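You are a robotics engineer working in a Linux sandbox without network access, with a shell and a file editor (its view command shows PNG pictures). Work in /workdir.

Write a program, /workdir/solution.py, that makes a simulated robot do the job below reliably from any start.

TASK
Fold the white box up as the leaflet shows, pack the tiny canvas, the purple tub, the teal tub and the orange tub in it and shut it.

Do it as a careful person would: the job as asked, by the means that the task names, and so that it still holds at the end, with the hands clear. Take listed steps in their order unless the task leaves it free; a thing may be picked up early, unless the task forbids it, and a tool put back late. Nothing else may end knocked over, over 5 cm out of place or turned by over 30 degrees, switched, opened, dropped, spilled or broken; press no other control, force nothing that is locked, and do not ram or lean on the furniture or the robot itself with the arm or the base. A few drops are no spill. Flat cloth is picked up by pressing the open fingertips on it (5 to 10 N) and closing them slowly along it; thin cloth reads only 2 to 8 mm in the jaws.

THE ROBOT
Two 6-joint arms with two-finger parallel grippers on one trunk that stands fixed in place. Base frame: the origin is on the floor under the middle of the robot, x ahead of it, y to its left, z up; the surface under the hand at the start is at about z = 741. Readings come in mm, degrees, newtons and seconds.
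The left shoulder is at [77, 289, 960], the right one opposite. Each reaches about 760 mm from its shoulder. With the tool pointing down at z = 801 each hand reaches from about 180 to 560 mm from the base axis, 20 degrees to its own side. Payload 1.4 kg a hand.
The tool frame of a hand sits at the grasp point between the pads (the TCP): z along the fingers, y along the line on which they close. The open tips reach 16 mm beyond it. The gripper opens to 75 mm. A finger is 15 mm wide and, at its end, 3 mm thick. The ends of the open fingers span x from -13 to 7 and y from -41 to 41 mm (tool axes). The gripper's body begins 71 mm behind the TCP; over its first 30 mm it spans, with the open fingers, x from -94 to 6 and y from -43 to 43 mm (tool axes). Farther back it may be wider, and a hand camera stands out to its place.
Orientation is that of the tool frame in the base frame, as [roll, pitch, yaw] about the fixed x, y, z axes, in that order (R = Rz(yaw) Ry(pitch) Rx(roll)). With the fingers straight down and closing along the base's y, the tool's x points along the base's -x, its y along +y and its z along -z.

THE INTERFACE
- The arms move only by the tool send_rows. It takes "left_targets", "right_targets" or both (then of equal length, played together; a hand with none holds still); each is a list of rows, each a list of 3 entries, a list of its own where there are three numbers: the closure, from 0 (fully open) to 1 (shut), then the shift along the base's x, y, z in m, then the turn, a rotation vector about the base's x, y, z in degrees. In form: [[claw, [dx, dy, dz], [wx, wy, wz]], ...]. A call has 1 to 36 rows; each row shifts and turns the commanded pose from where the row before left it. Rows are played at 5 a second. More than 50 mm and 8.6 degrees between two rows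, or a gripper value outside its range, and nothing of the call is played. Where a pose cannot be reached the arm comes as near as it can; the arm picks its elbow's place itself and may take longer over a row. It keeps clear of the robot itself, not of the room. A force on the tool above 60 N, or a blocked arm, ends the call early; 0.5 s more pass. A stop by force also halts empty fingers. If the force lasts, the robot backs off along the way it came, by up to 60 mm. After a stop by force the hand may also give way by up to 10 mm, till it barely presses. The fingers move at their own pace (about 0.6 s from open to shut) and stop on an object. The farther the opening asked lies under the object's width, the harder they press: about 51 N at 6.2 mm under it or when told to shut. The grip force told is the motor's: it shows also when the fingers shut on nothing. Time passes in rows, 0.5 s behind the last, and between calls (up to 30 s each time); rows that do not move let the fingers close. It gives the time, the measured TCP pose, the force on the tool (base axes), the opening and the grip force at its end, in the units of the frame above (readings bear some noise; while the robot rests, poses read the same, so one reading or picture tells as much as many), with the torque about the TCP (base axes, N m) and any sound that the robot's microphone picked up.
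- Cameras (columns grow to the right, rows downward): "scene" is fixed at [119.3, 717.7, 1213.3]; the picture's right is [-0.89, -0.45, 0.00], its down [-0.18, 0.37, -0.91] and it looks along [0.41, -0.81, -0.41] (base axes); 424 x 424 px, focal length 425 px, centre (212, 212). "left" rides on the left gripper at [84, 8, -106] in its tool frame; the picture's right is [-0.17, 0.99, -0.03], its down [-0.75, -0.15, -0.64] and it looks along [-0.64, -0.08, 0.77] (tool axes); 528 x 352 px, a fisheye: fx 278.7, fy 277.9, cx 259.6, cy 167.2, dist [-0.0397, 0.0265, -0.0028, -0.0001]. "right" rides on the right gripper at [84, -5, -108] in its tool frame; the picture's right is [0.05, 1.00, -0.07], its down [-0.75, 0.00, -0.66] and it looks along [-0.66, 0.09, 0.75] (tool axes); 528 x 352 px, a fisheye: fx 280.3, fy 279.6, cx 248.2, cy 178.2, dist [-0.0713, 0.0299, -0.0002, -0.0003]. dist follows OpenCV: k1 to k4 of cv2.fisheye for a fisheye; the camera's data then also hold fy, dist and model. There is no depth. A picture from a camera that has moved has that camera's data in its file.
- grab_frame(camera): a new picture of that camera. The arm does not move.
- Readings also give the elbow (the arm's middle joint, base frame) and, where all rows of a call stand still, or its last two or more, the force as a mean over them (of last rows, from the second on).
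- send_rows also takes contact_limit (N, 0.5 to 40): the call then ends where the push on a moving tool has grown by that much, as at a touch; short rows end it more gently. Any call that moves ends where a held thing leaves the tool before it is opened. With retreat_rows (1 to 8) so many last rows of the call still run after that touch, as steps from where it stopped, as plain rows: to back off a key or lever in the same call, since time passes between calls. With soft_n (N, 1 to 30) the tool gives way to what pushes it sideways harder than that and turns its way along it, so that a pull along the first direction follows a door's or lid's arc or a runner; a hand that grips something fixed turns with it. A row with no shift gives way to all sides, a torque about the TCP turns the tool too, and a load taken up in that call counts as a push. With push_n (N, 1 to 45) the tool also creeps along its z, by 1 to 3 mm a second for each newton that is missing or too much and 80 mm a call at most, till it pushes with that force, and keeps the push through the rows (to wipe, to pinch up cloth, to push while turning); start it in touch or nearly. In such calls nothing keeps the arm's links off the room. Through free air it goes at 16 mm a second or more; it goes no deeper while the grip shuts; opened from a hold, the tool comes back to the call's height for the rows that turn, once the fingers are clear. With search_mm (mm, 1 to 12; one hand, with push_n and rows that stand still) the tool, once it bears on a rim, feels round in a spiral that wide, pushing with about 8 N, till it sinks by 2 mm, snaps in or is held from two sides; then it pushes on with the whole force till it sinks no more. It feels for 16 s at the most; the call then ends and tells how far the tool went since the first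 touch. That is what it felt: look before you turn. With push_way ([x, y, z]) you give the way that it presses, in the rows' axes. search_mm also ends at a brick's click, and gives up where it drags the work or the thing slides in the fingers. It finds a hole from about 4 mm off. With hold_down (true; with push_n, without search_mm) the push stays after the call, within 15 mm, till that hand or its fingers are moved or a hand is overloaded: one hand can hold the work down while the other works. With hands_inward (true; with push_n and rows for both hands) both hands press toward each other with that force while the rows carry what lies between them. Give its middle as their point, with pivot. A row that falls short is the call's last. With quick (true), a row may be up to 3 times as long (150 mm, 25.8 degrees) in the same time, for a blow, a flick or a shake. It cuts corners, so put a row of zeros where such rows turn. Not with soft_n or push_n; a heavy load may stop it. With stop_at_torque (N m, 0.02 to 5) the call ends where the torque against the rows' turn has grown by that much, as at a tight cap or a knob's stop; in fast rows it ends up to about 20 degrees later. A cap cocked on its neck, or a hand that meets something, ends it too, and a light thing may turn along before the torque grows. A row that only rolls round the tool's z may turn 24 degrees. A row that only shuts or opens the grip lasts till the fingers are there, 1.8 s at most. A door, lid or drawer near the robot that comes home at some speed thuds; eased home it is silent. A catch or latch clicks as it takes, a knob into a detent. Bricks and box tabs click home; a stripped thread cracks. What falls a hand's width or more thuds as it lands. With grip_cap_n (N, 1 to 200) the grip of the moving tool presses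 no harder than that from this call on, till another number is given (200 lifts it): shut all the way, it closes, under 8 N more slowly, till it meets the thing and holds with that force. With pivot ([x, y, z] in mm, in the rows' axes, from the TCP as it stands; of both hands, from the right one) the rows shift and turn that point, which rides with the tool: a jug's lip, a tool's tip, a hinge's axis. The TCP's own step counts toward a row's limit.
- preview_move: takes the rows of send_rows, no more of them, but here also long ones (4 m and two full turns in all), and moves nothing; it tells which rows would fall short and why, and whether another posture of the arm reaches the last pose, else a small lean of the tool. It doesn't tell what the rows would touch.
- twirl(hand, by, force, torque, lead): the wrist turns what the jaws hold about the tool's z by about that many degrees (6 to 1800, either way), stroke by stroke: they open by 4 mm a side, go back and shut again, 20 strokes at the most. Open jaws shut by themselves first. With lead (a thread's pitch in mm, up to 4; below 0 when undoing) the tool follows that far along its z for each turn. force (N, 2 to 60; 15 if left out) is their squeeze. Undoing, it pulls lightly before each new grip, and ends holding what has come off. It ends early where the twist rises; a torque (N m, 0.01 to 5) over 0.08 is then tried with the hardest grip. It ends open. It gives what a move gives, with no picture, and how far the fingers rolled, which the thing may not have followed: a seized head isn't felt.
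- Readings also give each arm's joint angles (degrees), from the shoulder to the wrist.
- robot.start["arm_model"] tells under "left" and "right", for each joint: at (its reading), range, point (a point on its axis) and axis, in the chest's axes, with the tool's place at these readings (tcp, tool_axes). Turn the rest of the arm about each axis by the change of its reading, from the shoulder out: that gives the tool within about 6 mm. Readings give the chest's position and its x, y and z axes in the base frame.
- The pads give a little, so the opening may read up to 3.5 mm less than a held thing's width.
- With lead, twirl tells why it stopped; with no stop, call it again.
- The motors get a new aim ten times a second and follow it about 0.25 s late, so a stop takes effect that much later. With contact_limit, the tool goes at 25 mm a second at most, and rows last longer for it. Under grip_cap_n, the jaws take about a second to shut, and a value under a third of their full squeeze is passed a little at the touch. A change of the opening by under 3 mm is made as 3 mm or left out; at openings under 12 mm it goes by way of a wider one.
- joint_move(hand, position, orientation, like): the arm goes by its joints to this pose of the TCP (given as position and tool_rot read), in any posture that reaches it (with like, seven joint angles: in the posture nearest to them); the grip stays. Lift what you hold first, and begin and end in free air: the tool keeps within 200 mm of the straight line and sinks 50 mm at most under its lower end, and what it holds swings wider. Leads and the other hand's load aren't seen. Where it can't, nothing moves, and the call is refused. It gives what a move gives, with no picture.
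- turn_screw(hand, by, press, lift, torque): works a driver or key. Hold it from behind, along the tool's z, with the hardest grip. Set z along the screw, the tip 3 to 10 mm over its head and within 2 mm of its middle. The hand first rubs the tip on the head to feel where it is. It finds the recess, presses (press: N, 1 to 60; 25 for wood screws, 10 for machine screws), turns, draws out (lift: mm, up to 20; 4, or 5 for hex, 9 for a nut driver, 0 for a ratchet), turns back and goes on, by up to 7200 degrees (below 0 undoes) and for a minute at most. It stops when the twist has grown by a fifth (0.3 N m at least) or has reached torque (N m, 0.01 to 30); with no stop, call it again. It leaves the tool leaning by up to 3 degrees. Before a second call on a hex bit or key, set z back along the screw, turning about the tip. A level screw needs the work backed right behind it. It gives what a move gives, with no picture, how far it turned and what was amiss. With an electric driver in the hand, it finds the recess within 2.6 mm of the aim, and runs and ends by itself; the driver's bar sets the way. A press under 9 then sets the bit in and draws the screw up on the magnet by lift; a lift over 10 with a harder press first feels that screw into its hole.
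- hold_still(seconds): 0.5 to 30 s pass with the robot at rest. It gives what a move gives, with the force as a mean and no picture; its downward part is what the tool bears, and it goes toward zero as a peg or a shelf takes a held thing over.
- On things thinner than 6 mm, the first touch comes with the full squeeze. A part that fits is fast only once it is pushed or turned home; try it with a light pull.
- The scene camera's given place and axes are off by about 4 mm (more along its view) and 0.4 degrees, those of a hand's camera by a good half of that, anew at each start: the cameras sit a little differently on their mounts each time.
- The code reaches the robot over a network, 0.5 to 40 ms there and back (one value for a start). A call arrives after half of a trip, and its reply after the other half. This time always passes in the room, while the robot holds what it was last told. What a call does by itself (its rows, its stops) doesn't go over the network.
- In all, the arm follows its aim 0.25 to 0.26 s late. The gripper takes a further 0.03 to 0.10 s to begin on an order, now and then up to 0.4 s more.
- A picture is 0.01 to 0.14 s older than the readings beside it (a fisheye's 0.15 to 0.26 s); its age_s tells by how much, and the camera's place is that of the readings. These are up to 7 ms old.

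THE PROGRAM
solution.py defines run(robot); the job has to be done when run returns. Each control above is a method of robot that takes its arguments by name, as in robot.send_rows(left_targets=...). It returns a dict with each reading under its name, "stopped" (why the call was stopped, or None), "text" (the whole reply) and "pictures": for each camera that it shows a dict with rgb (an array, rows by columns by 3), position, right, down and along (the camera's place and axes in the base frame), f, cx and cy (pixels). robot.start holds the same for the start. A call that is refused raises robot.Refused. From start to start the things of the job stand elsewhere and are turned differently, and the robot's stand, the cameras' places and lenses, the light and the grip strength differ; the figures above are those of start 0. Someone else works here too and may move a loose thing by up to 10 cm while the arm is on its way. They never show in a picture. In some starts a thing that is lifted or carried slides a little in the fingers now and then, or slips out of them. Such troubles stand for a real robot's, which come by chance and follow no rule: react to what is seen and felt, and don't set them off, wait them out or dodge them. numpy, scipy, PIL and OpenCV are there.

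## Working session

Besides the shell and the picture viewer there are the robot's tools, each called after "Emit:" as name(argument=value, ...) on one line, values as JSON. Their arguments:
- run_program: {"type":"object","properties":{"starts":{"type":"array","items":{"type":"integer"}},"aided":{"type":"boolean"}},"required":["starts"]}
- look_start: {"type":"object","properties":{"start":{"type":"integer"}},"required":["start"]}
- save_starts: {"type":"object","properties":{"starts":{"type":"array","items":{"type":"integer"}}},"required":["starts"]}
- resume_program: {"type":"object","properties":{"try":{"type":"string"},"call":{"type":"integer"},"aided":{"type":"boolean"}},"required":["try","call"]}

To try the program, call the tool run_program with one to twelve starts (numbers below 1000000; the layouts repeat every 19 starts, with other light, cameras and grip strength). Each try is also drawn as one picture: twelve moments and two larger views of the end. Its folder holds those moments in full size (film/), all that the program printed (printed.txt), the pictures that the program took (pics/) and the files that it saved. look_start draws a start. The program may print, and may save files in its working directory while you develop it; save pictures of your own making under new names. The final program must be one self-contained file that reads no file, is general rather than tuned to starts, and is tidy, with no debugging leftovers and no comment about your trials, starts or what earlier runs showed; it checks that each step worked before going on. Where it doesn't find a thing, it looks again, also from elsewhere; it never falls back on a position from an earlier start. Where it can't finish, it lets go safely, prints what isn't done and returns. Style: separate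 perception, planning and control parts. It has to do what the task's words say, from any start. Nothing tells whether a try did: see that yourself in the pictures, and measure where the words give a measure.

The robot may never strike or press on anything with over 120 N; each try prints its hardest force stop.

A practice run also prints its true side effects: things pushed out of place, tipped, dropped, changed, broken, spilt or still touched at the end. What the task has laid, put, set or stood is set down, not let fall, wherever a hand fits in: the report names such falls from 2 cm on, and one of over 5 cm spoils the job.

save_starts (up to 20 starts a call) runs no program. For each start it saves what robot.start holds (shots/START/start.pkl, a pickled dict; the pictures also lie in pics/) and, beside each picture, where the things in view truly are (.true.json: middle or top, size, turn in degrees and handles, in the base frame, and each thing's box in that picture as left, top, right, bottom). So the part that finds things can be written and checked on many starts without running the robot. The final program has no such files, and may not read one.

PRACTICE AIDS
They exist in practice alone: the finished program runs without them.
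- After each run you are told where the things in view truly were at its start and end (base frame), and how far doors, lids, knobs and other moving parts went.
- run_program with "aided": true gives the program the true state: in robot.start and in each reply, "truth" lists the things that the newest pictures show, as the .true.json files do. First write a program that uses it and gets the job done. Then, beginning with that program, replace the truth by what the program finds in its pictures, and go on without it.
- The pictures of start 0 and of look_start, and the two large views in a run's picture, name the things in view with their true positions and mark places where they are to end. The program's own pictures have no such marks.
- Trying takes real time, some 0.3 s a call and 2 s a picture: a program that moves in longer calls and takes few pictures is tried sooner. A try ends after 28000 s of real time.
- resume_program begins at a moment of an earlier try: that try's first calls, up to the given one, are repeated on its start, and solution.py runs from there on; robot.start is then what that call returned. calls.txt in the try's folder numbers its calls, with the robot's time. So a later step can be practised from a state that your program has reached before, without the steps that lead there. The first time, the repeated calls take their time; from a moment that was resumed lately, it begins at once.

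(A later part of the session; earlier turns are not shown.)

Emit:
run_program(starts=[19,21,22,24,26,28,29,32], aided=true)

```text
start 19: the program ran to its end; ended at 1122 s after 668 calls; force stops 1, the hardest at 60 N; side effects: none; picture: runs/068_start19/film.png
truly, at the start (base frame, mm): white box middle [419.0, 14.0, 742.0], turned -178.0 degrees; tiny canvas middle [610.0, 36.0, 750.0], turned 74.0 degrees; white box inside top [419.0, 13.0, 743.0], turned -178.0 degrees; purple tub middle [638.0, -117.0, 756.0], turned -65.0 degrees; teal tub middle [730.0, 181.0, 756.0], turned -159.0 degrees; orange tub middle [679.0, -1.0, 756.0], turned 34.0 degrees; white box right back ear middle [310.0, -94.0, 742.0], turned to 0.0 degrees (shut 90.0, open 0.0); white box inner wall middle [414.0, 176.0, 742.0], turned to -0.0 degrees (shut 90.0, open 0.0); white box right lid wing middle [322.0, -200.0, 742.0], turned to 0.0 degrees (shut 90.0, open 0.0); white box wall top middle [415.0, 148.0, 742.0], turned to -0.0 degrees (shut 90.0, open 0.0); white box front wall middle [416.0, 120.0, 742.0], turned to -0.0 degrees (shut 90.0, open 0.0); white box right front ear middle [304.0, 117.0, 742.0], turned to -0.0 degrees (shut 90.0, open 0.0); white box back wall middle [422.0, -92.0, 742.0], turned to -0.0 degrees (shut 90.0, open 0.0); white box right side middle [307.0, 11.0, 742.0], turned to -0.0 degrees (shut 90.0, open 0.0); white box lid middle [424.0, -194.0, 742.0], turned to 0.0 degrees (shut 90.0, open 0.0); white box left front ear middle [527.0, 124.0, 742.0], turned to -0.0 degrees (shut 90.0, open 0.0)
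truly, at the end (base frame, mm): white box wall top middle [380.0, 144.0, 794.0], turned to 83.4 degrees (shut 90.0, open 0.0); white box back wall middle [380.0, -14.0, 768.0], turned to 88.0 degrees (shut 90.0, open 0.0); white box front wall middle [380.0, 147.0, 768.0], turned to 89.5 degrees (shut 90.0, open 0.0); white box inner wall middle [380.0, 141.0, 769.0], turned to 95.7 degrees (shut 90.0, open 0.0); white box lid flap middle [380.0, 138.0, 771.0], turned to 87.6 degrees (shut 90.0, open 0.0); white box lid middle [380.0, 61.0, 794.0], turned to 92.3 degrees (shut 90.0, open 0.0); white box right lid wing middle [297.0, 65.0, 773.0], turned to 88.8 degrees (shut 90.0, open 0.0); white box right side middle [293.0, 67.0, 768.0], turned to 89.2 degrees (shut 90.0, open 0.0); white box left side middle [466.0, 67.0, 768.0], turned to 89.9 degrees (shut 90.0, open 0.0); leaflet middle [822.0, -124.0, 874.0], turned -99.0 degrees
truly, parts that move: white box right back ear turns from 90 (shut) to 0 (open) degrees: 0 at the start, -29.5 to 164.9 on the way, 90.3 at the end; white box inner wall turns from 90 (shut) to 0 (open) degrees: -0 at the start, -0.1 to 128 on the way, 95.7 at the end; white box right lid wing turns from 90 (shut) to 0 (open) degrees: 0 at the start, 0 to 160.3 on the way, 88.8 at the end; white box wall top turns from 90 (shut) to 0 (open) degrees: -0 at the start, -0 to 88.1 on the way, 83.4 at the end; white box front wall turns from 90 (shut) to 0 (open) degrees: -0 at the start, -0.1 to 90.5 on the way, 89.5 at the end; white box right front ear turns from 90 (shut) to 0 (open) degrees: -0 at the start, -28.8 to 157.4 on the way, 89.6 at the end; white box back wall turns from 90 (shut) to 0 (open) degrees: -0 at the start, -2.3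 to 90.5 on the way, 88 at the end; white box right side turns from 90 (shut) to 0 (open) degrees: -0 at the start, -0 to 153.2 on the way, 89.2 at the end

start 21: the program ran to its end; ended at 1434 s after 875 calls; force stops 1, the hardest at 85 N; side effects: none; picture: runs/068_start21/film.png
truly, at the start (base frame, mm): white box middle [409.0, 265.0, 750.0], turned -171.0 degrees; tiny canvas middle [602.0, -67.0, 758.0], turned -103.0 degrees; white box inside top [409.0, 264.0, 751.0], turned -171.0 degrees; purple tub middle [611.0, 159.0, 765.0], turned -58.0 degrees; teal tub middle [610.0, 218.0, 765.0], turned -6.0 degrees; orange tub middle [647.0, 41.0, 765.0], turned 143.0 degrees; white box right side middle [298.0, 248.0, 750.0], turned to -0.0 degrees (shut 90.0, open 0.0); white box right front ear middle [282.0, 353.0, 750.0], turned to -0.0 degrees (shut 90.0, open 0.0); white box front wall middle [393.0, 369.0, 750.0], turned to -0.0 degrees (shut 90.0, open 0.0); white box right back ear middle [314.0, 144.0, 750.0], turned to 0.0 degrees (shut 90.0, open 0.0); white box wall top middle [389.0, 397.0, 750.0], turned to -0.0 degrees (shut 90.0, open 0.0); white box back wall middle [424.0, 160.0, 750.0], turned to -0.0 degrees (shut 90.0, open 0.0); white box inner wall middle [384.0, 425.0, 750.0], turned to -0.0 degrees (shut 90.0, open 0.0); white box left side middle [519.0, 282.0, 750.0], turned to -0.0 degrees (shut 90.0, open 0.0); white box left front ear middle [503.0, 387.0, 750.0], turned to -0.0 degrees (shut 90.0, open 0.0); white box right lid wing middle [338.0, 40.0, 750.0], turned to 0.0 degrees (shut 90.0, open 0.0)
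truly, at the end (base frame, mm): white box wall top middle [385.0, 162.0, 803.0], turned to 82.6 degrees (shut 90.0, open 0.0); white box front wall middle [385.0, 165.0, 777.0], turned to 89.5 degrees (shut 90.0, open 0.0); white box inner wall middle [385.0, 160.0, 777.0], turned to 96.8 degrees (shut 90.0, open 0.0); white box back wall middle [385.0, 4.0, 777.0], turned to 87.9 degrees (shut 90.0, open 0.0); white box lid middle [385.0, 79.0, 800.0], turned to 94.0 degrees (shut 90.0, open 0.0); white box left side middle [471.0, 85.0, 777.0], turned to 89.7 degrees (shut 90.0, open 0.0); white box right lid wing middle [302.0, 83.0, 779.0], turned to 89.4 degrees (shut 90.0, open 0.0); white box right side middle [299.0, 85.0, 777.0], turned to 89.5 degrees (shut 90.0, open 0.0); leaflet middle [810.0, -51.0, 882.0], turned -86.0 degrees
truly, parts that move: white box right side turns from 90 (shut) to 0 (open) degrees: -0 at the start, -0 to 154.6 on the way, 89.5 at the end; white box right front ear turns from 90 (shut) to 0 (open) degrees: -0 at the start, -34.2 to 157.9 on the way, 89.6 at the end; white box front wall turns from 90 (shut) to 0 (open) degrees: -0 at the start, -0.4 to 90.5 on the way, 89.5 at the end; white box right back ear turns from 90 (shut) to 0 (open) degrees: 0 at the start, -34.8 to 163.1 on the way, 90 at the end; white box wall top turns from 90 (shut) to 0 (open) degrees: -0 at the start, -1.1 to 88.5 on the way, 82.6 at the end; white box back wall turns from 90 (shut) to 0 (open) degrees: -0 at the start, -1.5 to 90.5 on the way, 87.9 at the end; white box inner wall turns from 90 (shut) to 0 (open) degrees: -0 at the start, -0 to 132.2 on the way, 96.8 at the end; white box left side turns from 90 (shut) to 0 (open) degrees: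 -0 at the start, -0 to 154.8 on the way, 89.7 at the end

start 22: the program ran to its end; ended at 1345 s after 810 calls; force stops 0; side effects: none; picture: runs/068_start22/film.png
truly, at the start (base frame, mm): white box middle [322.0, -57.0, 735.0], turned -162.0 degrees; tiny canvas middle [544.0, -168.0, 742.0], turned 15.0 degrees; white box inside top [322.0, -58.0, 736.0], turned -162.0 degrees; purple tub middle [587.0, 81.0, 750.0], turned -107.0 degrees; teal tub middle [559.0, 154.0, 750.0], turned 160.0 degrees; orange tub middle [515.0, -113.0, 750.0], turned 165.0 degrees; white box back wall middle [354.0, -157.0, 735.0], turned to -0.0 degrees (shut 90.0, open 0.0); white box lid middle [385.0, -254.0, 735.0], turned to 0.0 degrees (shut 90.0, open 0.0); white box right back ear middle [247.0, -191.0, 735.0], turned to 0.0 degrees (shut 90.0, open 0.0); white box right lid wing middle [288.0, -289.0, 735.0], turned to 0.0 degrees (shut 90.0, open 0.0); white box left back ear middle [460.0, -123.0, 735.0], turned to 0.0 degrees (shut 90.0, open 0.0); white box left lid wing middle [484.0, -227.0, 735.0], turned to 0.0 degrees (shut 90.0, open 0.0); white box right side middle [215.0, -91.0, 735.0], turned to -0.0 degrees (shut 90.0, open 0.0); white box left side middle [429.0, -22.0, 735.0], turned to -0.0 degrees (shut 90.0, open 0.0); white box lid flap middle [415.0, -348.0, 735.0], turned to 0.0 degrees (shut 90.0, open 0.0); white box front wall middle [290.0, 44.0, 735.0], turned to -0.0 degrees (shut 90.0, open 0.0)
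truly, at the end (base frame, mm): white box middle [377.0, 63.0, 735.0], turned -179.0 degrees; purple tub middle [406.0, 103.0, 752.0], turned -145.0 degrees; white box lid flap middle [381.0, -195.0, 857.0], turned to 57.7 degrees (shut 90.0, open 0.0); white box wall top middle [376.0, 141.0, 787.0], turned to 85.1 degrees (shut 90.0, open 0.0); white box front wall middle [376.0, 143.0, 761.0], turned to 89.5 degrees (shut 90.0, open 0.0); white box inner wall middle [376.0, 138.0, 762.0], turned to 94.0 degrees (shut 90.0, open 0.0); white box right lid wing middle [297.0, -122.0, 818.0], turned to 89.6 degrees (shut 90.0, open 0.0); white box lid middle [380.0, -128.0, 798.0], turned to -2.4 degrees (shut 90.0, open 0.0); white box left lid wing middle [463.0, -120.0, 818.0], turned to 86.5 degrees (shut 90.0, open 0.0); white box left side middle [463.0, 64.0, 761.0], turned to 89.1 degrees (shut 90.0, open 0.0); white box back wall middle [378.0, -39.0, 748.0], turned to 31.2 degrees (shut 90.0, open 0.0); white box left back ear middle [437.0, -15.0, 761.0], turned to 87.0 degrees (shut 90.0, open 0.0); square post middle [278.0, -828.0, 744.0], turned 90.0 degrees
truly, parts that move: white box back wall turns from 90 (shut) to 0 (open) degrees: -0 at the start, -5.6 to 90.5 on the way, 31.2 at the end; white box lid turns from 90 (shut) to 0 (open) degrees: 0 at the start, -51.1 to 16.6 on the way, -2.4 at the end; white box right back ear turns from 90 (shut) to 0 (open) degrees: 0 at the start, -34.8 to 163.7 on the way, 90.1 at the end; white box right lid wing turns from 90 (shut) to 0 (open) degrees: 0 at the start, 0 to 161.6 on the way, 89.6 at the end; white box left back ear turns from 90 (shut) to 0 (open) degrees: 0 at the start, -34.3 to 154.4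 on the way, 87 at the end; white box left lid wing turns from 90 (shut) to 0 (open) degrees: 0 at the start, 0 to 151.6 on the way, 86.5 at the end; white box right side turns from 90 (shut) to 0 (open) degrees: -0 at the start, -0 to 154.3 on the way, 89.2 at the end; white box left side turns from 90 (shut) to 0 (open) degrees: -0 at the start, -0 to 154.2 on the way, 89.1 at the end

start 24: the program ran to its end; ended at 1339 s after 808 calls; force stops 0; side effects: none; picture: runs/068_start24/film.png
truly, at the start (base frame, mm): white box middle [395.0, 99.0, 734.0], turned -165.0 degrees; tiny canvas middle [591.0, -110.0, 743.0], turned -126.0 degrees; white box inside top [395.0, 98.0, 735.0], turned -165.0 degrees; purple tub middle [626.0, 175.0, 749.0], turned 56.0 degrees; teal tub middle [604.0, 59.0, 749.0], turned 13.0 degrees; orange tub middle [513.0, 269.0, 749.0], turned -127.0 degrees; white box inner wall middle [353.0, 255.0, 734.0], turned to -0.0 degrees (shut 90.0, open 0.0); white box wall top middle [360.0, 228.0, 734.0], turned to -0.0 degrees (shut 90.0, open 0.0); white box front wall middle [367.0, 201.0, 734.0], turned to -0.0 degrees (shut 90.0, open 0.0); white box left front ear middle [475.0, 230.0, 734.0], turned to -0.0 degrees (shut 90.0, open 0.0); white box right front ear middle [259.0, 173.0, 734.0], turned to -0.0 degrees (shut 90.0, open 0.0); white box left side middle [503.0, 128.0, 734.0], turned to 0.0 degrees (shut 90.0, open 0.0); white box right side middle [286.0, 70.0, 734.0], turned to -0.0 degrees (shut 90.0, open 0.0); square post middle [372.0, -757.0, 742.0], turned 93.0 degrees; square post middle [432.0, -754.0, 742.0], turned 93.0 degrees; white box lid flap middle [474.0, -196.0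, 734.0], turned to 0.0 degrees (shut 90.0, open 0.0)
truly, at the end (base frame, mm): white box middle [402.0, 66.0, 734.0], turned 176.0 degrees; tiny canvas middle [424.0, 34.0, 744.0], turned 176.0 degrees; white box inside top [402.0, 65.0, 735.0], turned 176.0 degrees; purple tub middle [436.0, 93.0, 751.0], turned 10.0 degrees; teal tub middle [374.0, 95.0, 751.0], turned -27.0 degrees; orange tub middle [352.0, 38.0, 751.0], turned -62.0 degrees; white box lid flap middle [384.0, -192.0, 855.0], turned to 57.2 degrees (shut 90.0, open 0.0); white box wall top middle [408.0, 144.0, 786.0], turned to 83.8 degrees (shut 90.0, open 0.0); white box front wall middle [408.0, 146.0, 760.0], turned to 89.5 degrees (shut 90.0, open 0.0); white box right lid wing middle [306.0, -112.0, 817.0], turned to 89.3 degrees (shut 90.0, open 0.0); white box lid middle [388.0, -124.0, 797.0], turned to -2.7 degrees (shut 90.0, open 0.0); white box left lid wing middle [471.0, -123.0, 817.0], turned to 90.7 degrees (shut 90.0, open 0.0); white box right side middle [316.0, 72.0, 760.0], turned to 89.9 degrees (shut 90.0, open 0.0); square post middle [372.0, -757.0, 742.0], turned 93.0 degrees; white box left side middle [488.0, 60.0, 760.0], turned to 89.2 degrees (shut 90.0, open 0.0); square post middle [432.0, -754.0, 742.0], turned 93.0 degrees
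truly, parts that move: white box inner wall turns from 90 (shut) to 0 (open) degrees: -0 at the start, -0 to 129.9 on the way, 95.4 at the end; white box wall top turns from 90 (shut) to 0 (open) degrees: -0 at the start, -0 to 88.8 on the way, 83.8 at the end; white box front wall turns from 90 (shut) to 0 (open) degrees: -0 at the start, -0.1 to 90.5 on the way, 89.5 at the end; white box left front ear turns from 90 (shut) to 0 (open) degrees: -0 at the start, -27.5 to 154.6 on the way, 89.6 at the end; white box right front ear turns from 90 (shut) to 0 (open) degrees: -0 at the start, -31.4 to 157.7 on the way, 89.6 at the end; white box left side turns from 90 (shut) to 0 (open) degrees: 0 at the start, 0 to 152.5 on the way, 89.2 at the end; white box right side turns from 90 (shut) to 0 (open) degrees: -0 at the start, -0 to 153.7 on the way, 89.9 at the end; white box lid flap turns from 90 (shut) to 0 (open) degrees: 0 at the start, 0 to 112.2 on the way, 57.2 at the end

start 26: the program ran to its end; ended at 246 s after 144 calls; force stops 0; side effects: none; picture: runs/068_start26/film.png
truly, at the start (base frame, mm): white box middle [257.0, -149.0, 743.0], turned 143.0 degrees; tiny canvas middle [497.0, -185.0, 751.0], turned 129.0 degrees; white box inside top [257.0, -150.0, 744.0], turned 143.0 degrees; purple tub middle [473.0, 0.0, 756.0], turned -131.0 degrees; teal tub middle [590.0, 111.0, 756.0], turned -110.0 degrees; orange tub middle [528.0, 29.0, 756.0], turned -56.0 degrees; white box left side middle [347.0, -217.0, 743.0], turned to -0.0 degrees (shut 90.0, open 0.0); white box left back ear middle [283.0, -300.0, 743.0], turned to 0.0 degrees (shut 90.0, open 0.0); white box inner wall middle [355.0, -20.0, 743.0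], turned to -0.0 degrees (shut 90.0, open 0.0); white box right front ear middle [233.0, 3.0, 743.0], turned to -0.0 degrees (shut 90.0, open 0.0); white box left front ear middle [411.0, -132.0, 743.0], turned to -0.0 degrees (shut 90.0, open 0.0); white box wall top middle [338.0, -42.0, 743.0], turned to -0.0 degrees (shut 90.0, open 0.0); white box back wall middle [194.0, -234.0, 743.0], turned to -0.0 degrees (shut 90.0, open 0.0); white box front wall middle [321.0, -65.0, 743.0], turned to -0.0 degrees (shut 90.0, open 0.0); white box left lid wing middle [212.0, -380.0, 743.0], turned to 0.0 degrees (shut 90.0, open 0.0); white box right side middle [168.0, -82.0, 743.0], turned to -0.0 degrees (shut 90.0, open 0.0)
truly, at the end (base frame, mm): white box middle [257.0, -149.0, 743.0], turned 143.0 degrees; tiny canvas middle [497.0, -185.0, 751.0], turned 129.0 degrees; white box inside top [257.0, -150.0, 744.0], turned 143.0 degrees; purple tub middle [473.0, 0.0, 756.0], turned -131.0 degrees; teal tub middle [590.0, 111.0, 756.0], turned -110.0 degrees; orange tub middle [528.0, 29.0, 756.0], turned -56.0 degrees; white box left back ear middle [283.0, -300.0, 743.0], turned to 0.0 degrees (shut 90.0, open 0.0); white box left lid wing middle [212.0, -380.0, 743.0], turned to 0.0 degrees (shut 90.0, open 0.0); white box back wall middle [194.0, -234.0, 743.0], turned to -0.0 degrees (shut 90.0, open 0.0); white box lid middle [132.0, -315.0, 743.0], turned to -0.0 degrees (shut 90.0, open 0.0); white box left side middle [347.0, -217.0, 743.0], turned to -0.0 degrees (shut 90.0, open 0.0); white box lid flap middle [73.0, -393.0, 743.0], turned to 0.0 degrees (shut 90.0, open 0.0); white box right back ear middle [105.0, -166.0, 743.0], turned to 0.0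 degrees (shut 90.0, open 0.0); white box right side middle [168.0, -82.0, 743.0], turned to -0.0 degrees (shut 90.0, open 0.0); white box left front ear middle [411.0, -132.0, 743.0], turned to -0.0 degrees (shut 90.0, open 0.0); white box front wall middle [321.0, -65.0, 743.0], turned to -0.0 degrees (shut 90.0, open 0.0)
truly, parts that move: white box left side turns from 90 (shut) to 0 (open) degrees: -0 at the start, -0 to -0 on the way, -0 at the end; white box left back ear turns from 90 (shut) to 0 (open) degrees: 0 at the start, 0 to 0 on the way, 0 at the end; white box inner wall turns from 90 (shut) to 0 (open) degrees: -0 at the start, -0 to -0 on the way, -0 at the end; white box right front ear turns from 90 (shut) to 0 (open) degrees: -0 at the start, -0 to -0 on the way, -0 at the end; white box left front ear turns from 90 (shut) to 0 (open) degrees: -0 at the start, -0 to -0 on the way, -0 at the end; white box wall top turns from 90 (shut) to 0 (open) degrees: -0 at the start, -0 to -0 on the way, -0 at the end; white box back wall turns from 90 (shut) to 0 (open) degrees: -0 at the start, -0 to -0 on the way, -0 at the end; white box front wall turns from 90 (shut) to 0 (open) degrees: -0 at the start, -0 to -0 on the way, -0 at the end

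start 28: the program ran to its end; ended at 820 s after 475 calls; force stops 0; side effects: none; picture: runs/068_start28/film.png
truly, at the start (base frame, mm): white box middle [419.0, 12.0, 746.0], turned 170.0 degrees; tiny canvas middle [665.0, -50.0, 753.0], turned -134.0 degrees; white box inside top [419.0, 11.0, 747.0], turned 170.0 degrees; purple tub middle [759.0, 263.0, 759.0], turned 113.0 degrees; teal tub middle [639.0, 116.0, 759.0], turned -141.0 degrees; orange tub middle [629.0, 188.0, 759.0], turned 175.0 degrees; white box right front ear middle [328.0, 136.0, 746.0], turned to -0.0 degrees (shut 90.0, open 0.0); white box right back ear middle [291.0, -72.0, 746.0], turned to 0.0 degrees (shut 90.0, open 0.0); white box inner wall middle [447.0, 172.0, 746.0], turned to -0.0 degrees (shut 90.0, open 0.0); white box wall top middle [443.0, 144.0, 746.0], turned to -0.0 degrees (shut 90.0, open 0.0); white box front wall middle [438.0, 116.0, 746.0], turned to -0.0 degrees (shut 90.0, open 0.0); white box right side middle [309.0, 31.0, 746.0], turned to -0.0 degrees (shut 90.0, open 0.0); white box right lid wing middle [282.0, -179.0, 746.0], turned to 0.0 degrees (shut 90.0, open 0.0); white box back wall middle [401.0, -92.0, 746.0], turned to -0.0 degrees (shut 90.0, open 0.0); white box lid middle [384.0, -193.0, 746.0], turned to -0.0 degrees (shut 90.0, open 0.0); white box left front ear middle [548.0, 98.0, 746.0], turned to -0.0 degrees (shut 90.0, open 0.0)
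truly, at the end (base frame, mm): white box middle [374.0, 64.0, 746.0], turned 180.0 degrees; tiny canvas middle [607.0, -135.0, 753.0], turned -163.0 degrees; white box inside top [374.0, 63.0, 747.0], turned 180.0 degrees; purple tub middle [567.0, -235.0, 759.0], turned 55.0 degrees; teal tub middle [555.0, 234.0, 759.0], turned -131.0 degrees; orange tub middle [629.0, 188.0, 759.0], turned 175.0 degrees; white box lid middle [373.0, -143.0, 746.0], turned to 0.0 degrees (shut 90.0, open 0.0); white box back wall middle [374.0, -41.0, 746.0], turned to 0.0 degrees (shut 90.0, open 0.0); white box right lid wing middle [270.0, -147.0, 746.0], turned to 0.2 degrees (shut 90.0, open 0.0); white box left lid wing middle [476.0, -147.0, 746.0], turned to 0.1 degrees (shut 90.0, open 0.0); white box left back ear middle [433.0, -15.0, 772.0], turned to 86.0 degrees (shut 90.0, open 0.0); white box right back ear middle [316.0, -13.0, 771.0], turned to 89.7 degrees (shut 90.0, open 0.0); white box lid flap middle [373.0, -241.0, 746.0], turned to 0.0 degrees (shut 90.0, open 0.0); white box inner wall middle [374.0, 225.0, 753.0], turned to 17.6 degrees (shut 90.0, open 0.0); white box wall top middle [374.0, 198.0, 746.0], turned to -1.1 degrees (shut 90.0, open 0.0); white box left front ear middle [431.0, 144.0, 772.0], turned to 84.2 degrees (shut 90.0, open 0.0)
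truly, parts that move: white box right front ear turns from 90 (shut) to 0 (open) degrees: -0 at the start, -54.5 to 0.1 on the way, -26 at the end; white box right back ear turns from 90 (shut) to 0 (open) degrees: 0 at the start, -56.2 to 162.7 on the way, 89.7 at the end; white box inner wall turns from 90 (shut) to 0 (open) degrees: -0 at the start, -0 to 52.6 on the way, 17.6 at the end; white box wall top turns from 90 (shut) to 0 (open) degrees: -0 at the start, -1.2 to 2.3 on the way, -1.1 at the end; white box front wall turns from 90 (shut) to 0 (open) degrees: -0 at the start, -0.1 to 0.9 on the way, -0 at the end; white box right side turns from 90 (shut) to 0 (open) degrees: -0 at the start, -0 to 159.6 on the way, 90.2 at the end; white box right lid wing turns from 90 (shut) to 0 (open) degrees: 0 at the start, 0 to 0.2 on the way, 0.2 at the end; white box back wall turns from 90 (shut) to 0 (open) degrees: -0 at the start, -1.4 to 0.3 on the way, 0 at the end

start 29: the program ran to its end; ended at 1158 s after 722 calls; force stops 0; side effects: none; picture: runs/068_start29/film.png
truly, at the start (base frame, mm): white box middle [406.0, 57.0, 734.0], turned 169.0 degrees; tiny canvas middle [622.0, -292.0, 742.0], turned -85.0 degrees; white box inside top [406.0, 56.0, 735.0], turned 169.0 degrees; purple tub middle [734.0, 182.0, 747.0], turned 44.0 degrees; teal tub middle [651.0, -168.0, 747.0], turned -59.0 degrees; orange tub middle [608.0, -65.0, 747.0], turned 19.0 degrees; white box lid middle [366.0, -147.0, 734.0], turned to 0.0 degrees (shut 90.0, open 0.0); white box lid flap middle [347.0, -243.0, 734.0], turned to 0.0 degrees (shut 90.0, open 0.0); white box right lid wing middle [264.0, -130.0, 734.0], turned to 0.0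 degrees (shut 90.0, open 0.0); white box left lid wing middle [466.0, -170.0, 734.0], turned to 0.0 degrees (shut 90.0, open 0.0); white box back wall middle [386.0, -47.0, 734.0], turned to -0.0 degrees (shut 90.0, open 0.0); white box right back ear middle [276.0, -24.0, 734.0], turned to 0.0 degrees (shut 90.0, open 0.0); white box right side middle [297.0, 79.0, 734.0], turned to -0.0 degrees (shut 90.0, open 0.0); white box left back ear middle [496.0, -68.0, 734.0], turned to 0.0 degrees (shut 90.0, open 0.0); white box right front ear middle [318.0, 183.0, 734.0], turned to -0.0 degrees (shut 90.0, open 0.0); white box front wall middle [427.0, 161.0, 734.0], turned to -0.0 degrees (shut 90.0, open 0.0)
truly, at the end (base frame, mm): white box wall top middle [376.0, 147.0, 786.0], turned to 83.3 degrees (shut 90.0, open 0.0); white box back wall middle [376.0, -11.0, 760.0], turned to 87.8 degrees (shut 90.0, open 0.0); white box front wall middle [376.0, 149.0, 760.0], turned to 89.5 degrees (shut 90.0, open 0.0); white box inner wall middle [376.0, 144.0, 761.0], turned to 95.9 degrees (shut 90.0, open 0.0); white box lid middle [376.0, 64.0, 784.0], turned to 93.7 degrees (shut 90.0, open 0.0); white box right side middle [290.0, 69.0, 760.0], turned to 90.1 degrees (shut 90.0, open 0.0); white box left side middle [462.0, 70.0, 760.0], turned to 89.4 degrees (shut 90.0, open 0.0); leaflet middle [817.0, -115.0, 866.0], turned -98.0 degrees
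truly, parts that move: white box lid turns from 90 (shut) to 0 (open) degrees: 0 at the start, -51 to 93.7 on the way, 93.7 at the end; white box lid flap turns from 90 (shut) to 0 (open) degrees: 0 at the start, 0 to 115 on the way, 86.2 at the end; white box right lid wing turns from 90 (shut) to 0 (open) degrees: 0 at the start, 0 to 162 on the way, 90 at the end; white box left lid wing turns from 90 (shut) to 0 (open) degrees: 0 at the start, 0 to 161.1 on the way, 91.4 at the end; white box back wall turns from 90 (shut) to 0 (open) degrees: -0 at the start, -2 to 90.5 on the way, 87.8 at the end; white box right back ear turns from 90 (shut) to 0 (open) degrees: 0 at the start, -35.2 to 164.4 on the way, 89.5 at the end; white box right side turns from 90 (shut) to 0 (open) degrees: -0 at the start, -0 to 154.9 on the way, 90.1 at the end; white box left back ear turns from 90 (shut) to 0 (open) degrees: 0 at the start, -35 to 153.4 on the way, 89.5 at the end

start 32: the program ran to its end; ended at 1123 s after 690 calls; force stops 0; side effects: none; picture: runs/068_start32/film.png
truly, at the start (base frame, mm): white box middle [336.0, -132.0, 738.0], turned 169.0 degrees; tiny canvas middle [482.0, -311.0, 746.0], turned 100.0 degrees; white box inside top [336.0, -133.0, 739.0], turned 169.0 degrees; purple tub middle [513.0, -143.0, 752.0], turned -162.0 degrees; teal tub middle [426.0, 111.0, 752.0], turned 161.0 degrees; orange tub middle [538.0, -57.0, 752.0], turned 62.0 degrees; white box back wall middle [316.0, -236.0, 738.0], turned to -0.0 degrees (shut 90.0, open 0.0); white box lid middle [297.0, -336.0, 738.0], turned to 0.0 degrees (shut 90.0, open 0.0); white box right back ear middle [207.0, -214.0, 738.0], turned to 0.0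 degrees (shut 90.0, open 0.0); white box right lid wing middle [195.0, -320.0, 738.0], turned to 0.0 degrees (shut 90.0, open 0.0); white box left back ear middle [426.0, -256.0, 738.0], turned to 0.0 degrees (shut 90.0, open 0.0); white box left lid wing middle [397.0, -359.0, 738.0], turned to 0.0 degrees (shut 90.0, open 0.0); white box right side middle [226.0, -111.0, 738.0], turned to -0.0 degrees (shut 90.0, open 0.0); white box left side middle [446.0, -153.0, 738.0], turned to -0.0 degrees (shut 90.0, open 0.0); white box lid flap middle [278.0, -432.0, 738.0], turned to 0.0 degrees (shut 90.0, open 0.0); white box front wall middle [356.0, -28.0, 738.0], turned to -0.0 degrees (shut 90.0, open 0.0)
truly, at the end (base frame, mm): white box middle [354.0, 48.0, 738.0], turned 177.0 degrees; tiny canvas middle [487.0, -406.0, 746.0], turned 167.0 degrees; white box inside top [354.0, 46.0, 739.0], turned 177.0 degrees; purple tub middle [403.0, -466.0, 752.0], turned -144.0 degrees; teal tub middle [564.0, 218.0, 752.0], turned 89.0 degrees; orange tub middle [583.0, 99.0, 752.0], turned 78.0 degrees; white box right lid wing middle [239.0, -158.0, 738.0], turned to 0.1 degrees (shut 90.0, open 0.0); white box lid flap middle [337.0, -247.0, 757.0], turned to 57.7 degrees (shut 90.0, open 0.0); white box lid middle [342.0, -160.0, 738.0], turned to 0.0 degrees (shut 90.0, open 0.0); white box wall top middle [358.0, 125.0, 790.0], turned to 87.6 degrees (shut 90.0, open 0.0); white box inner wall middle [358.0, 122.0, 765.0], turned to 91.6 degrees (shut 90.0, open 0.0); white box right back ear middle [291.0, -26.0, 764.0], turned to 90.4 degrees (shut 90.0, open 0.0); white box front wall middle [358.0, 127.0, 764.0], turned to 89.5 degrees (shut 90.0, open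 0.0); white box back wall middle [348.0, -58.0, 738.0], turned to -0.0 degrees (shut 90.0, open 0.0); white box right front ear middle [301.0, 128.0, 764.0], turned to 89.6 degrees (shut 90.0, open 0.0); white box left side middle [440.0, 43.0, 764.0], turned to 89.4 degrees (shut 90.0, open 0.0)
truly, parts that move: white box back wall turns from 90 (shut) to 0 (open) degrees: -0 at the start, -5.9 to 0.9 on the way, -0 at the end; white box lid turns from 90 (shut) to 0 (open) degrees: 0 at the start, -0.7 to 4.7 on the way, 0 at the end; white box right back ear turns from 90 (shut) to 0 (open) degrees: 0 at the start, -28.7 to 165.5 on the way, 90.4 at the end; white box right lid wing turns from 90 (shut) to 0 (open) degrees: 0 at the start, 0 to 2.4 on the way, 0.1 at the end; white box left back ear turns from 90 (shut) to 0 (open) degrees: 0 at the start, -45.7 to 158.6 on the way, 88.5 at the end; white box left lid wing turns from 90 (shut) to 0 (open) degrees: 0 at the start, 0 to 0.1 on the way, 0.1 at the end; white box right side turns from 90 (shut) to 0 (open) degrees: -0 at the start, -0 to 153.2 on the way, 89.2 at the end; white box left side turns from 90 (shut) to 0 (open) degrees: -0 at the start, -0 to 158.3 on the way, 89.4 at the end
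```

```bash
cd /workdir/dev && cat > F <<'E'
#!/bin/bash
# only the steps with mishaps or notable perception errors
./L "$@" | grep -E "^==|!!|ERR|GAVE|SEARCH|lost|TILT| #[0-9]+ \[" | sed -E 's/ e-?[0-3],-?[0-3]( |$)/\1/g; s/ +/ /g' | cut -c1-${W:-700}
E
chmod +x F; ./F 68
```

```text
== 19
make_room #36 t66 | purp r36 640,-115>600,-136 c4 off 2,4,0 e-2,-7 | teal l50 731,181>612,188 c5 off 1,3,0 | SEARCH tiny canvas | tiny r45 612,37>624,-268 c4 off 20,72,0 | oran l50 679,0>552,248 c5 off 2,2,0
fold_front #339 t595 | s107 387,58/2 | s110 387,58/2 | #374 ['heard: click, click']
fold_lid_flaps #380 t656 | s113 387,59/2 | * flap r 0 0 56 | s116 387,59/2 | s119 387,57/2 flap=20 | #402 ['the right forearm leant on something, up to 8 N'] | #403 ['the right forearm leant on something, up to 7 N'] | s122 387,57/2 flap=58 | s125 387,57/2 | * nw r -16 24 48 | s128 387,57/2 | s131 386,56/2 nw=18 | s134 386,56/2 nw=48 | s137 386,56/2 nw=89 | * fw r 16 0 56 | s140 386,56/2 | s143 386,56/2 fw=18 | #460 ['stops so far: 1, the hardest at 60 N', 'stopped in row 2 (right hand): the force on the tool passed its limit at 60 N (the readings are from after the stop); the comman | !! fold lid flaps: a move ended early: stopped in row 2 (right hand): the force on the tool passed its limi
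raise_back #503 t869 | #504 ['stops so far: 1, the hardest at 60 N'] | #505 ['stops so far: 1, the hardest at 60 N'] | s161 382,66/-0 | #509 ['stops so far: 1, the hardest at 60 N'] | #510 ['stops so far: 1, the hardest at 60 N'] | #511 ['stops so far: 1, the hardest at 60 N'] | #512 ['stops so far: 1, the hardest at 60 N'] | #513 ['stops so far: 1, the hardest at 60 N'] | #514 ['stops so far: 1, the hardest at 60 N'] | #515 ['stops so far: 1, the hardest at 60 N'] | #516 ['stops so far: 1, the hardest at 60 N'] | #517 ['stops so far: 1, the hardest at 60 N'] | #518 ['stops so far: 1, the hardest at 60 N'] | #519 ['stops so far: 1, the hardest at 60 N'] | #520 ['stops so far: 1, the hardest 
pack #533 t912 | #534 ['stops so far: 1, the hardest at 60 N'] | #535 ['stops so far: 1, the hardest at 60 N'] | s167 381,66/0 | #539 ['stops so far: 1, the hardest at 60 N'] | #540 ['stops so far: 1, the hardest at 60 N'] | #542 ['stops so far: 1, the hardest at 60 N'] | #543 ['stops so far: 1, the hardest at 60 N'] | #544 ['stops so far: 1, the hardest at 60 N'] | #545 ['stops so far: 1, the hardest at 60 N'] | #546 ['stops so far: 1, the hardest at 60 N'] | #547 ['stops so far: 1, the hardest at 60 N'] | #548 ['stops so far: 1, the hardest at 60 N'] | #549 ['stops so far: 1, the hardest at 60 N'] | #550 ['stops so far: 1, the hardest at 60 N'] | #551 ['stops so far: 1, the hardest at 60 N
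shut #621 t1047 | #622 ['stops so far: 1, the hardest at 60 N'] | #623 ['stops so far: 1, the hardest at 60 N'] | s184 381,66/0 | #627 ['stops so far: 1, the hardest at 60 N'] | s187 381,66/0 | #631 ['stops so far: 1, the hardest at 60 N'] | #632 ['stops so far: 1, the hardest at 60 N'] | #633 ['stops so far: 1, the hardest at 60 N'] | #634 ['stops so far: 1, the hardest at 60 N'] | #635 ['stops so far: 1, the hardest at 60 N'] | #636 ['stops so far: 1, the hardest at 60 N'] | #637 ['stops so far: 1, the hardest at 60 N'] | #638 ['stops so far: 1, the hardest at 60 N'] | #639 ['stops so far: 1, the hardest at 60 N'] | #640 ['stops so far: 1, the hardest at 60 N'] | #641 ['stops so far: 1, th
== 21
make_room #36 t69 | SEARCH orange tub | oran r45 638,37>612,-184 c4 off 25,220,0 | oran r45 635,37>612,-184 c4 off 19,222,1 e0,5 | SEARCH orange tub | oran r45 631,43>612,-184 c4 off 19,222,1 e-2,4 | oran r45 629,42>612,-184 c4 off 10,4,1 e2,-6
fold_first_side #96 t166 | * ns l 0 0 44 | s33 400,261/8 | #109 ['stops so far: 1, the hardest at 85 N', 'stopped in row 2 (left hand): the force on the tool passed its limit at 85 N (the readings are from after the stop); the command | !! fold first side: a move ended early: stopped in row 2 (left hand): the force on the tool passed its limit at 85 N (the readings are from after the stop); the commanded pose is now the measured one crease:1742 move:449 move_both:453 play:459 send:525 | #110 ['stops so far: 1, the hardest at 85 N'] | #111 ['stops so far: 1, the hardest at 85 N'] | #112 ['stops so far: 1, the hardest at 85 N'] | #113 ['stops so far: 1, the hardest at 85 N'] | #114 ['stops so 
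draw_box #135 t242 | draw l ns 375,65 lean 13,0,16 room26 | #136 ['stops so far: 1, the hardest at 85 N'] | #137 ['stops so far: 1, the hardest at 85 N'] | #138 ['stops so far: 1, the hardest at 85 N'] | #139 ['stops so far: 1, the hardest at 85 N'] | #140 ['stops so far: 1, the hardest at 85 N'] | #141 ['stops so far: 1, the hardest at 85 N'] | #142 ['stops so far: 1, the hardest at 85 N'] | #143 ['stops so far: 1, the hardest at 85 N'] | #144 ['stops so far: 1, the hardest at 85 N'] | #145 ['stops so far: 1, the hardest at 85 N'] | #146 ['stops so far: 1, the hardest at 85 N'] | s45 376,64/-1 ns=46 
calibrate #149 t265 | #150 ['stops so far: 1, the hardest at 85 N'] | #151 ['stops so far: 1, the hardest at 85 N'] | #153 ['stops so far: 1, the hardest at 85 N'] | #155 ['stops so far: 1, the hardest at 85 N'] | #157 ['stops so far: 1, the hardest at 85 N'] | #159 ['stops so far: 1, the hardest at 85 N'] | #161 ['stops so far: 1, the hardest at 85 N'] | #163 ['stops so far: 1, the hardest at 85 N'] | #164 ['stops so far: 1, the hardest at 85 N'] | #166 ['stops so far: 1, the hardest at 85 N'] | #168 ['stops so far: 1, the hardest at 85 N'] | #170 ['stops so far: 1, the hardest at 85 N'] | #172 ['stops so far: 1, the hardest at 85 N'] | #174 ['stops so far: 1, the hardest at 85 N']
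fold_sides #175 t319 | #176 ['stops so far: 1, the hardest at 85 N'] | * ns l 0 12 44 | #177 ['stops so far: 1, the hardest at 85 N'] | s60 375,63/-1 | #181 ['stops so far: 1, the hardest at 85 N'] | #182 ['stops so far: 1, the hardest at 85 N'] | #183 ['stops so far: 1, the hardest at 85 N'] | #184 ['stops so far: 1, the hardest at 85 N'] | #185 ['stops so far: 1, the hardest at 85 N'] | s63 375,63/-1 ns=74 | #189 ['stops so far: 1, the hardest at 85 N'] | * fs l -45 0 56 | #190 ['stops so far: 1, the hardest at 85 N'] | s66 375,63/-1 | #194 ['stops so far: 1, the hardest at 85 N'] | #195 ['stops so far: 1, the hardest at 85 N'] | #196 ['stops so far: 1, the hardest at 85 N'] | #197 ['stops
fold_back_ears #265 t460 | #266 ['stops so far: 1, the hardest at 85 N'] | #267 ['stops so far: 1, the hardest at 85 N'] | s87 370,63/-1 fbe=-14(+15) | #271 ['stops so far: 1, the hardest at 85 N'] | #272 ['stops so far: 1, the hardest at 85 N'] | #273 ['stops so far: 1, the hardest at 85 N'] | #274 ['stops so far: 1, the hardest at 85 N'] | #275 ['stops so far: 1, the hardest at 85 N'] | #276 ['stops so far: 1, the hardest at 85 N'] | #277 ['stops so far: 1, the hardest at 85 N'] | #278 ['stops so far: 1, the hardest at 85 N'] | #279 ['stops so far: 1, the hardest at 85 N'] | #280 ['stops so far: 1, the hardest at 85 N'] | #281 ['stops so far: 1, the hardest at 85 N'] | #282 ['stops so far:
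fold_front_ears #300 t523 | #301 ['stops so far: 1, the hardest at 85 N'] | #302 ['stops so far: 1, the hardest at 85 N'] | s96 366,63/-2 | #306 ['stops so far: 1, the hardest at 85 N'] | #307 ['stops so far: 1, the hardest at 85 N'] | #308 ['stops so far: 1, the hardest at 85 N'] | * top l -35 0 52 | #309 ['stops so far: 1, the hardest at 85 N'] | s99 366,63/-2 | #313 ['stops so far: 1, the hardest at 85 N'] | #314 ['stops so far: 1, the hardest at 85 N'] | #315 ['stops so far: 1, the hardest at 85 N'] | #316 ['stops so far: 1, the hardest at 85 N'] | #317 ['stops so far: 1, the hardest at 85 N'] | #318 ['stops so far: 1, the hardest at 85 N'] | s102 366,63/-2 inner=11 | #322 ['stops so far
fold_front #348 t606 | #349 ['stops so far: 1, the hardest at 85 N'] | #350 ['stops so far: 1, the hardest at 85 N'] | s111 364,64/-2 | #354 ['stops so far: 1, the hardest at 85 N'] | #355 ['stops so far: 1, the hardest at 85 N'] | #356 ['stops so far: 1, the hardest at 85 N'] | s114 364,63/-2 | #360 ['stops so far: 1, the hardest at 85 N'] | #361 ['stops so far: 1, the hardest at 85 N'] | #362 ['stops so far: 1, the hardest at 85 N'] | #363 ['stops so far: 1, the hardest at 85 N'] | #364 ['stops so far: 1, the hardest at 85 N'] | #365 ['stops so far: 1, the hardest at 85 N'] | #366 ['stops so far: 1, the hardest at 85 N'] | #367 ['stops so far: 1, the hardest at 85 N'] | #368 ['stops so far
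fold_lid_flaps #388 t665 | #389 ['stops so far: 1, the hardest at 85 N'] | #390 ['stops so far: 1, the hardest at 85 N'] | s117 364,60/-2 | #394 ['stops so far: 1, the hardest at 85 N'] | * flap r 0 0 56 | #395 ['stops so far: 1, the hardest at 85 N'] | s120 364,60/-2 | #399 ['stops so far: 1, the hardest at 85 N'] | #400 ['stops so far: 1, the hardest at 85 N'] | #401 ['stops so far: 1, the hardest at 85 N'] | #402 ['stops so far: 1, the hardest at 85 N'] | #403 ['stops so far: 1, the hardest at 85 N'] | #404 ['stops so far: 1, the hardest at 85 N'] | #405 ['stops so far: 1, the hardest at 85 N'] | #406 ['stops so far: 1, the hardest at 85 N'] | #407 ['stops so far: 1, the hardest at 85 N']
raise_back #697 t1164 | #698 ['stops so far: 1, the hardest at 85 N'] | #699 ['stops so far: 1, the hardest at 85 N'] | s210 375,68/-1 | #703 ['stops so far: 1, the hardest at 85 N'] | #704 ['stops so far: 1, the hardest at 85 N'] | #705 ['stops so far: 1, the hardest at 85 N'] | #706 ['stops so far: 1, the hardest at 85 N'] | #707 ['stops so far: 1, the hardest at 85 N'] | #708 ['stops so far: 1, the hardest at 85 N'] | #709 ['stops so far: 1, the hardest at 85 N'] | #710 ['stops so far: 1, the hardest at 85 N'] | #711 ['stops so far: 1, the hardest at 85 N'] | #712 ['stops so far: 1, the hardest at 85 N'] | #713 ['stops so far: 1, the hardest at 85 N'] | #714 ['stops so far: 1, the hardest
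pack #729 t1209 | #730 ['stops so far: 1, the hardest at 85 N'] | #731 ['stops so far: 1, the hardest at 85 N'] | s216 374,65/0 | #735 ['stops so far: 1, the hardest at 85 N'] | #736 ['stops so far: 1, the hardest at 85 N'] | tiny r24 591,-74>400,36 c2 off 189,-109,3 e17,6 | #738 ['stops so far: 1, the hardest at 85 N'] | #740 ['stops so far: 1, the hardest at 85 N'] | #741 ['stops so far: 1, the hardest at 85 N'] | #742 ['stops so far: 1, the hardest at 85 N'] | #743 ['stops so far: 1, the hardest at 85 N'] | #744 ['stops so far: 1, the hardest at 85 N'] | #745 ['stops so far: 1, the hardest at 85 N'] | #746 ['stops so far: 1, the hardest at 85 N'] | #747 ['stops so far: 1, the hardest at 8
shut #827 t1359 | #828 ['stops so far: 1, the hardest at 85 N'] | #829 ['stops so far: 1, the hardest at 85 N'] | s234 373,66/-0 | #833 ['stops so far: 1, the hardest at 85 N'] | s237 373,66/-0 | #837 ['stops so far: 1, the hardest at 85 N'] | #838 ['stops so far: 1, the hardest at 85 N'] | #839 ['stops so far: 1, the hardest at 85 N'] | #840 ['stops so far: 1, the hardest at 85 N'] | #841 ['stops so far: 1, the hardest at 85 N'] | #842 ['stops so far: 1, the hardest at 85 N'] | #843 ['stops so far: 1, the hardest at 85 N'] | #844 ['stops so far: 1, the hardest at 85 N'] | #845 ['stops so far: 1, the hardest at 85 N'] | #846 ['stops so far: 1, the hardest at 85 N'] | #847 ['stops so far: 1, 
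== 22
fold_front #343 t583 | s105 383,62/2 | s108 383,62/2 | #380 ['heard: click, click']
pack #510 t837 | s153 383,64/1 | tiny r12 540,-402>410,36 c1 off -2,0,0 | purp l24 595,82>415,97 c2 off -4,7,0 e6,-8 | SEARCH teal tub | teal l0 566,227>351,96 c0 off 272,80,-2 e6,-7 | teal l24 629,169>351,96 c2 off -2,6,0 e7,-8 | oran r0 566,-303>340,36 c0 off -1,-5,0 e2,5 | SEARCH orange tub | !! pack: the orange tub is nowhere to be seen check_contents:1672 search:1536 | SEARCHBOX | s186 383,64/1 | s189 383,64/1 | SEARCH orange tub | !! pack: the orange tub is nowhere to be seen check_contents:1672 search:1536 | SEARCHBOX | s210 383,64/1 | s213 383,64/1 | SEARCH orange tub | !! pack: the orange tub is nowhere to be seen check_contents:1672 search:1536 | SEARCHBOX | s234 383,64/1 | s237 38
GAVE UP
== 24
look_round #0 t0 | !! look round: the blank is not seen clearly | work 390,65,737 box 385,96,737
fold_front #348 t604 | s121 395,62/-3 | s124 396,63/-3 | #384 ['heard: click, click']
pack #517 t864 | s172 390,62/-3 | tiny r24 612,-195>414,30 c2 off -2,0,0 | purp l24 618,172>424,91 c2 off 1,-1,0 | teal l24 596,57>360,95 c2 off 3,-2,0 e5,-4 | oran l0 562,276>344,36 c0 off -3,-1,0 e4,6 | SEARCH orange tub | !! pack: the orange tub is nowhere to be seen check_contents:1672 search:1536 | SEARCHBOX | s201 392,63/-4 lid=-3(+6) fw=91(+15) nw=89(+8) | s204 392,63/-4 lid=-3(+7) fw=91(+14) nw=89(+8) | SEARCH orange tub | !! pack: the orange tub is nowhere to be seen check_contents:1672 search:1536 | SEARCHBOX | s225 392,63/-4 nw=89(-7) | s228 392,63/-4 nw=89(-8) | SEARCH orange tub | !! pack: the orange tub is nowhere to be seen check_contents:1672 search:1536 | SEARCHBOX | s249 39
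GAVE UP
== 26
look_round #0 t0 | #31 ["right hand out of reach, approached as far as the arm can: row 9 (row 9: the arm would meet the robot's body; short by 8.0 mm and 3.0 degrees)"] | !! look round: a move ended early: out of reach look_from:1470 move:449 move_both:453 play:459 send:525 | #68 ["right hand out of reach, approached as far as the arm can: row 9 (row 9: the arm would meet the robot's body; short by 11.0 mm and 4.0 degrees)"] | !! look round: a move ended early: out of reach look_from:1470 move:449 move_both:453 play:459 send:525 | !! look round: the blank is not seen clearly | !! look round: the blank is not seen clearly
GAVE UP
== 28
fold_front_ears #348 t568 | s98 365,52/-5 | draw l fs 370,65 lean 0,0,0 room96 | s101 371,65/-0 fs=90 | s104 371,65/-0 | * top l -35 0 56 | s107 371,65/-0 | s110 371,65/-0 inner=10 | s113 371,65/0 ffe=84 | !! fold front ears: the left hand cannot reach [271. 172. 826.] fold_ear:1820 travel:1422 move:449 move_both:453 motor_poses:499 | SEARCHBOX | s116 371,64/-0 | s119 371,64/-0 | * top l -35 0 56 | s122 371,65/-0 | s125 371,65/-0 inner=16 | from 336,230,775 joint,other,body,obst 56,253,73,4 51,253,88,27 44,257,109,57 37,263,133,80 | to 272,173,826 joint,other,body,obst 0,196,55,23 0,210,72,46 0,221,80,74 0,221,89,99 | !! fold front ears: there is no free way for the left hand fold_ear:1820 t
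GAVE UP
== 29
fold_front #376 t628 | s113 378,67/0 | s116 378,66/0 | #408 ['heard: click, click']
pack #575 t936 | s173 377,67/0 fs=89(+6) | tiny r24 601,-269>404,39 c2 off -2,0,-1 | purp l24 614,187>410,100 c2 off -2,5,-1 e2,-5 | teal r24 600,-161>346,100 c2 off -2,-1,-1 | oran r0 516,-329>334,40 c1 off -1,0,-1 | SEARCH orange tub
== 32
fold_front #375 t636 | s113 385,69/-1 | s116 385,68/-1 | #408 ['heard: click, click']
fold_lid_flaps #412 t692 | s119 386,70/-2 | * flap r 0 0 48 | s122 386,70/-2 | s125 386,66/-2 flap=14 | s128 386,80/-2 flap=37 | s131 387,79/-3 flap=58 | s134 387,79/-3 | draw l fs 380,65 lean 0,0,0 room84 | s137 381,65/1 fs=89(+7) | s140 381,65/1 fs=89(+7) | * nw r -16 24 44 | s143 381,65/1 fs=89(+7) | !! fold lid flaps: the edge of the near wing could not be caught crease:1734 catch:1717 | SEARCHBOX | s146 375,66/-1 fs=89(+7) | s149 375,66/-1 fs=89(+7) | * flap r 0 0 48 | s152 375,66/-1 fs=89(+7) | * nw r -16 12 40 | s155 375,66/-1 fs=89(+7) | !! fold lid flaps: the edge of the near wing could not be caught crease:1734 catch:1717 | SEARCHBOX | s158 359,71/-2 fs=89(+7) | s161 359,71/-2 fs=8
GAVE UP
```

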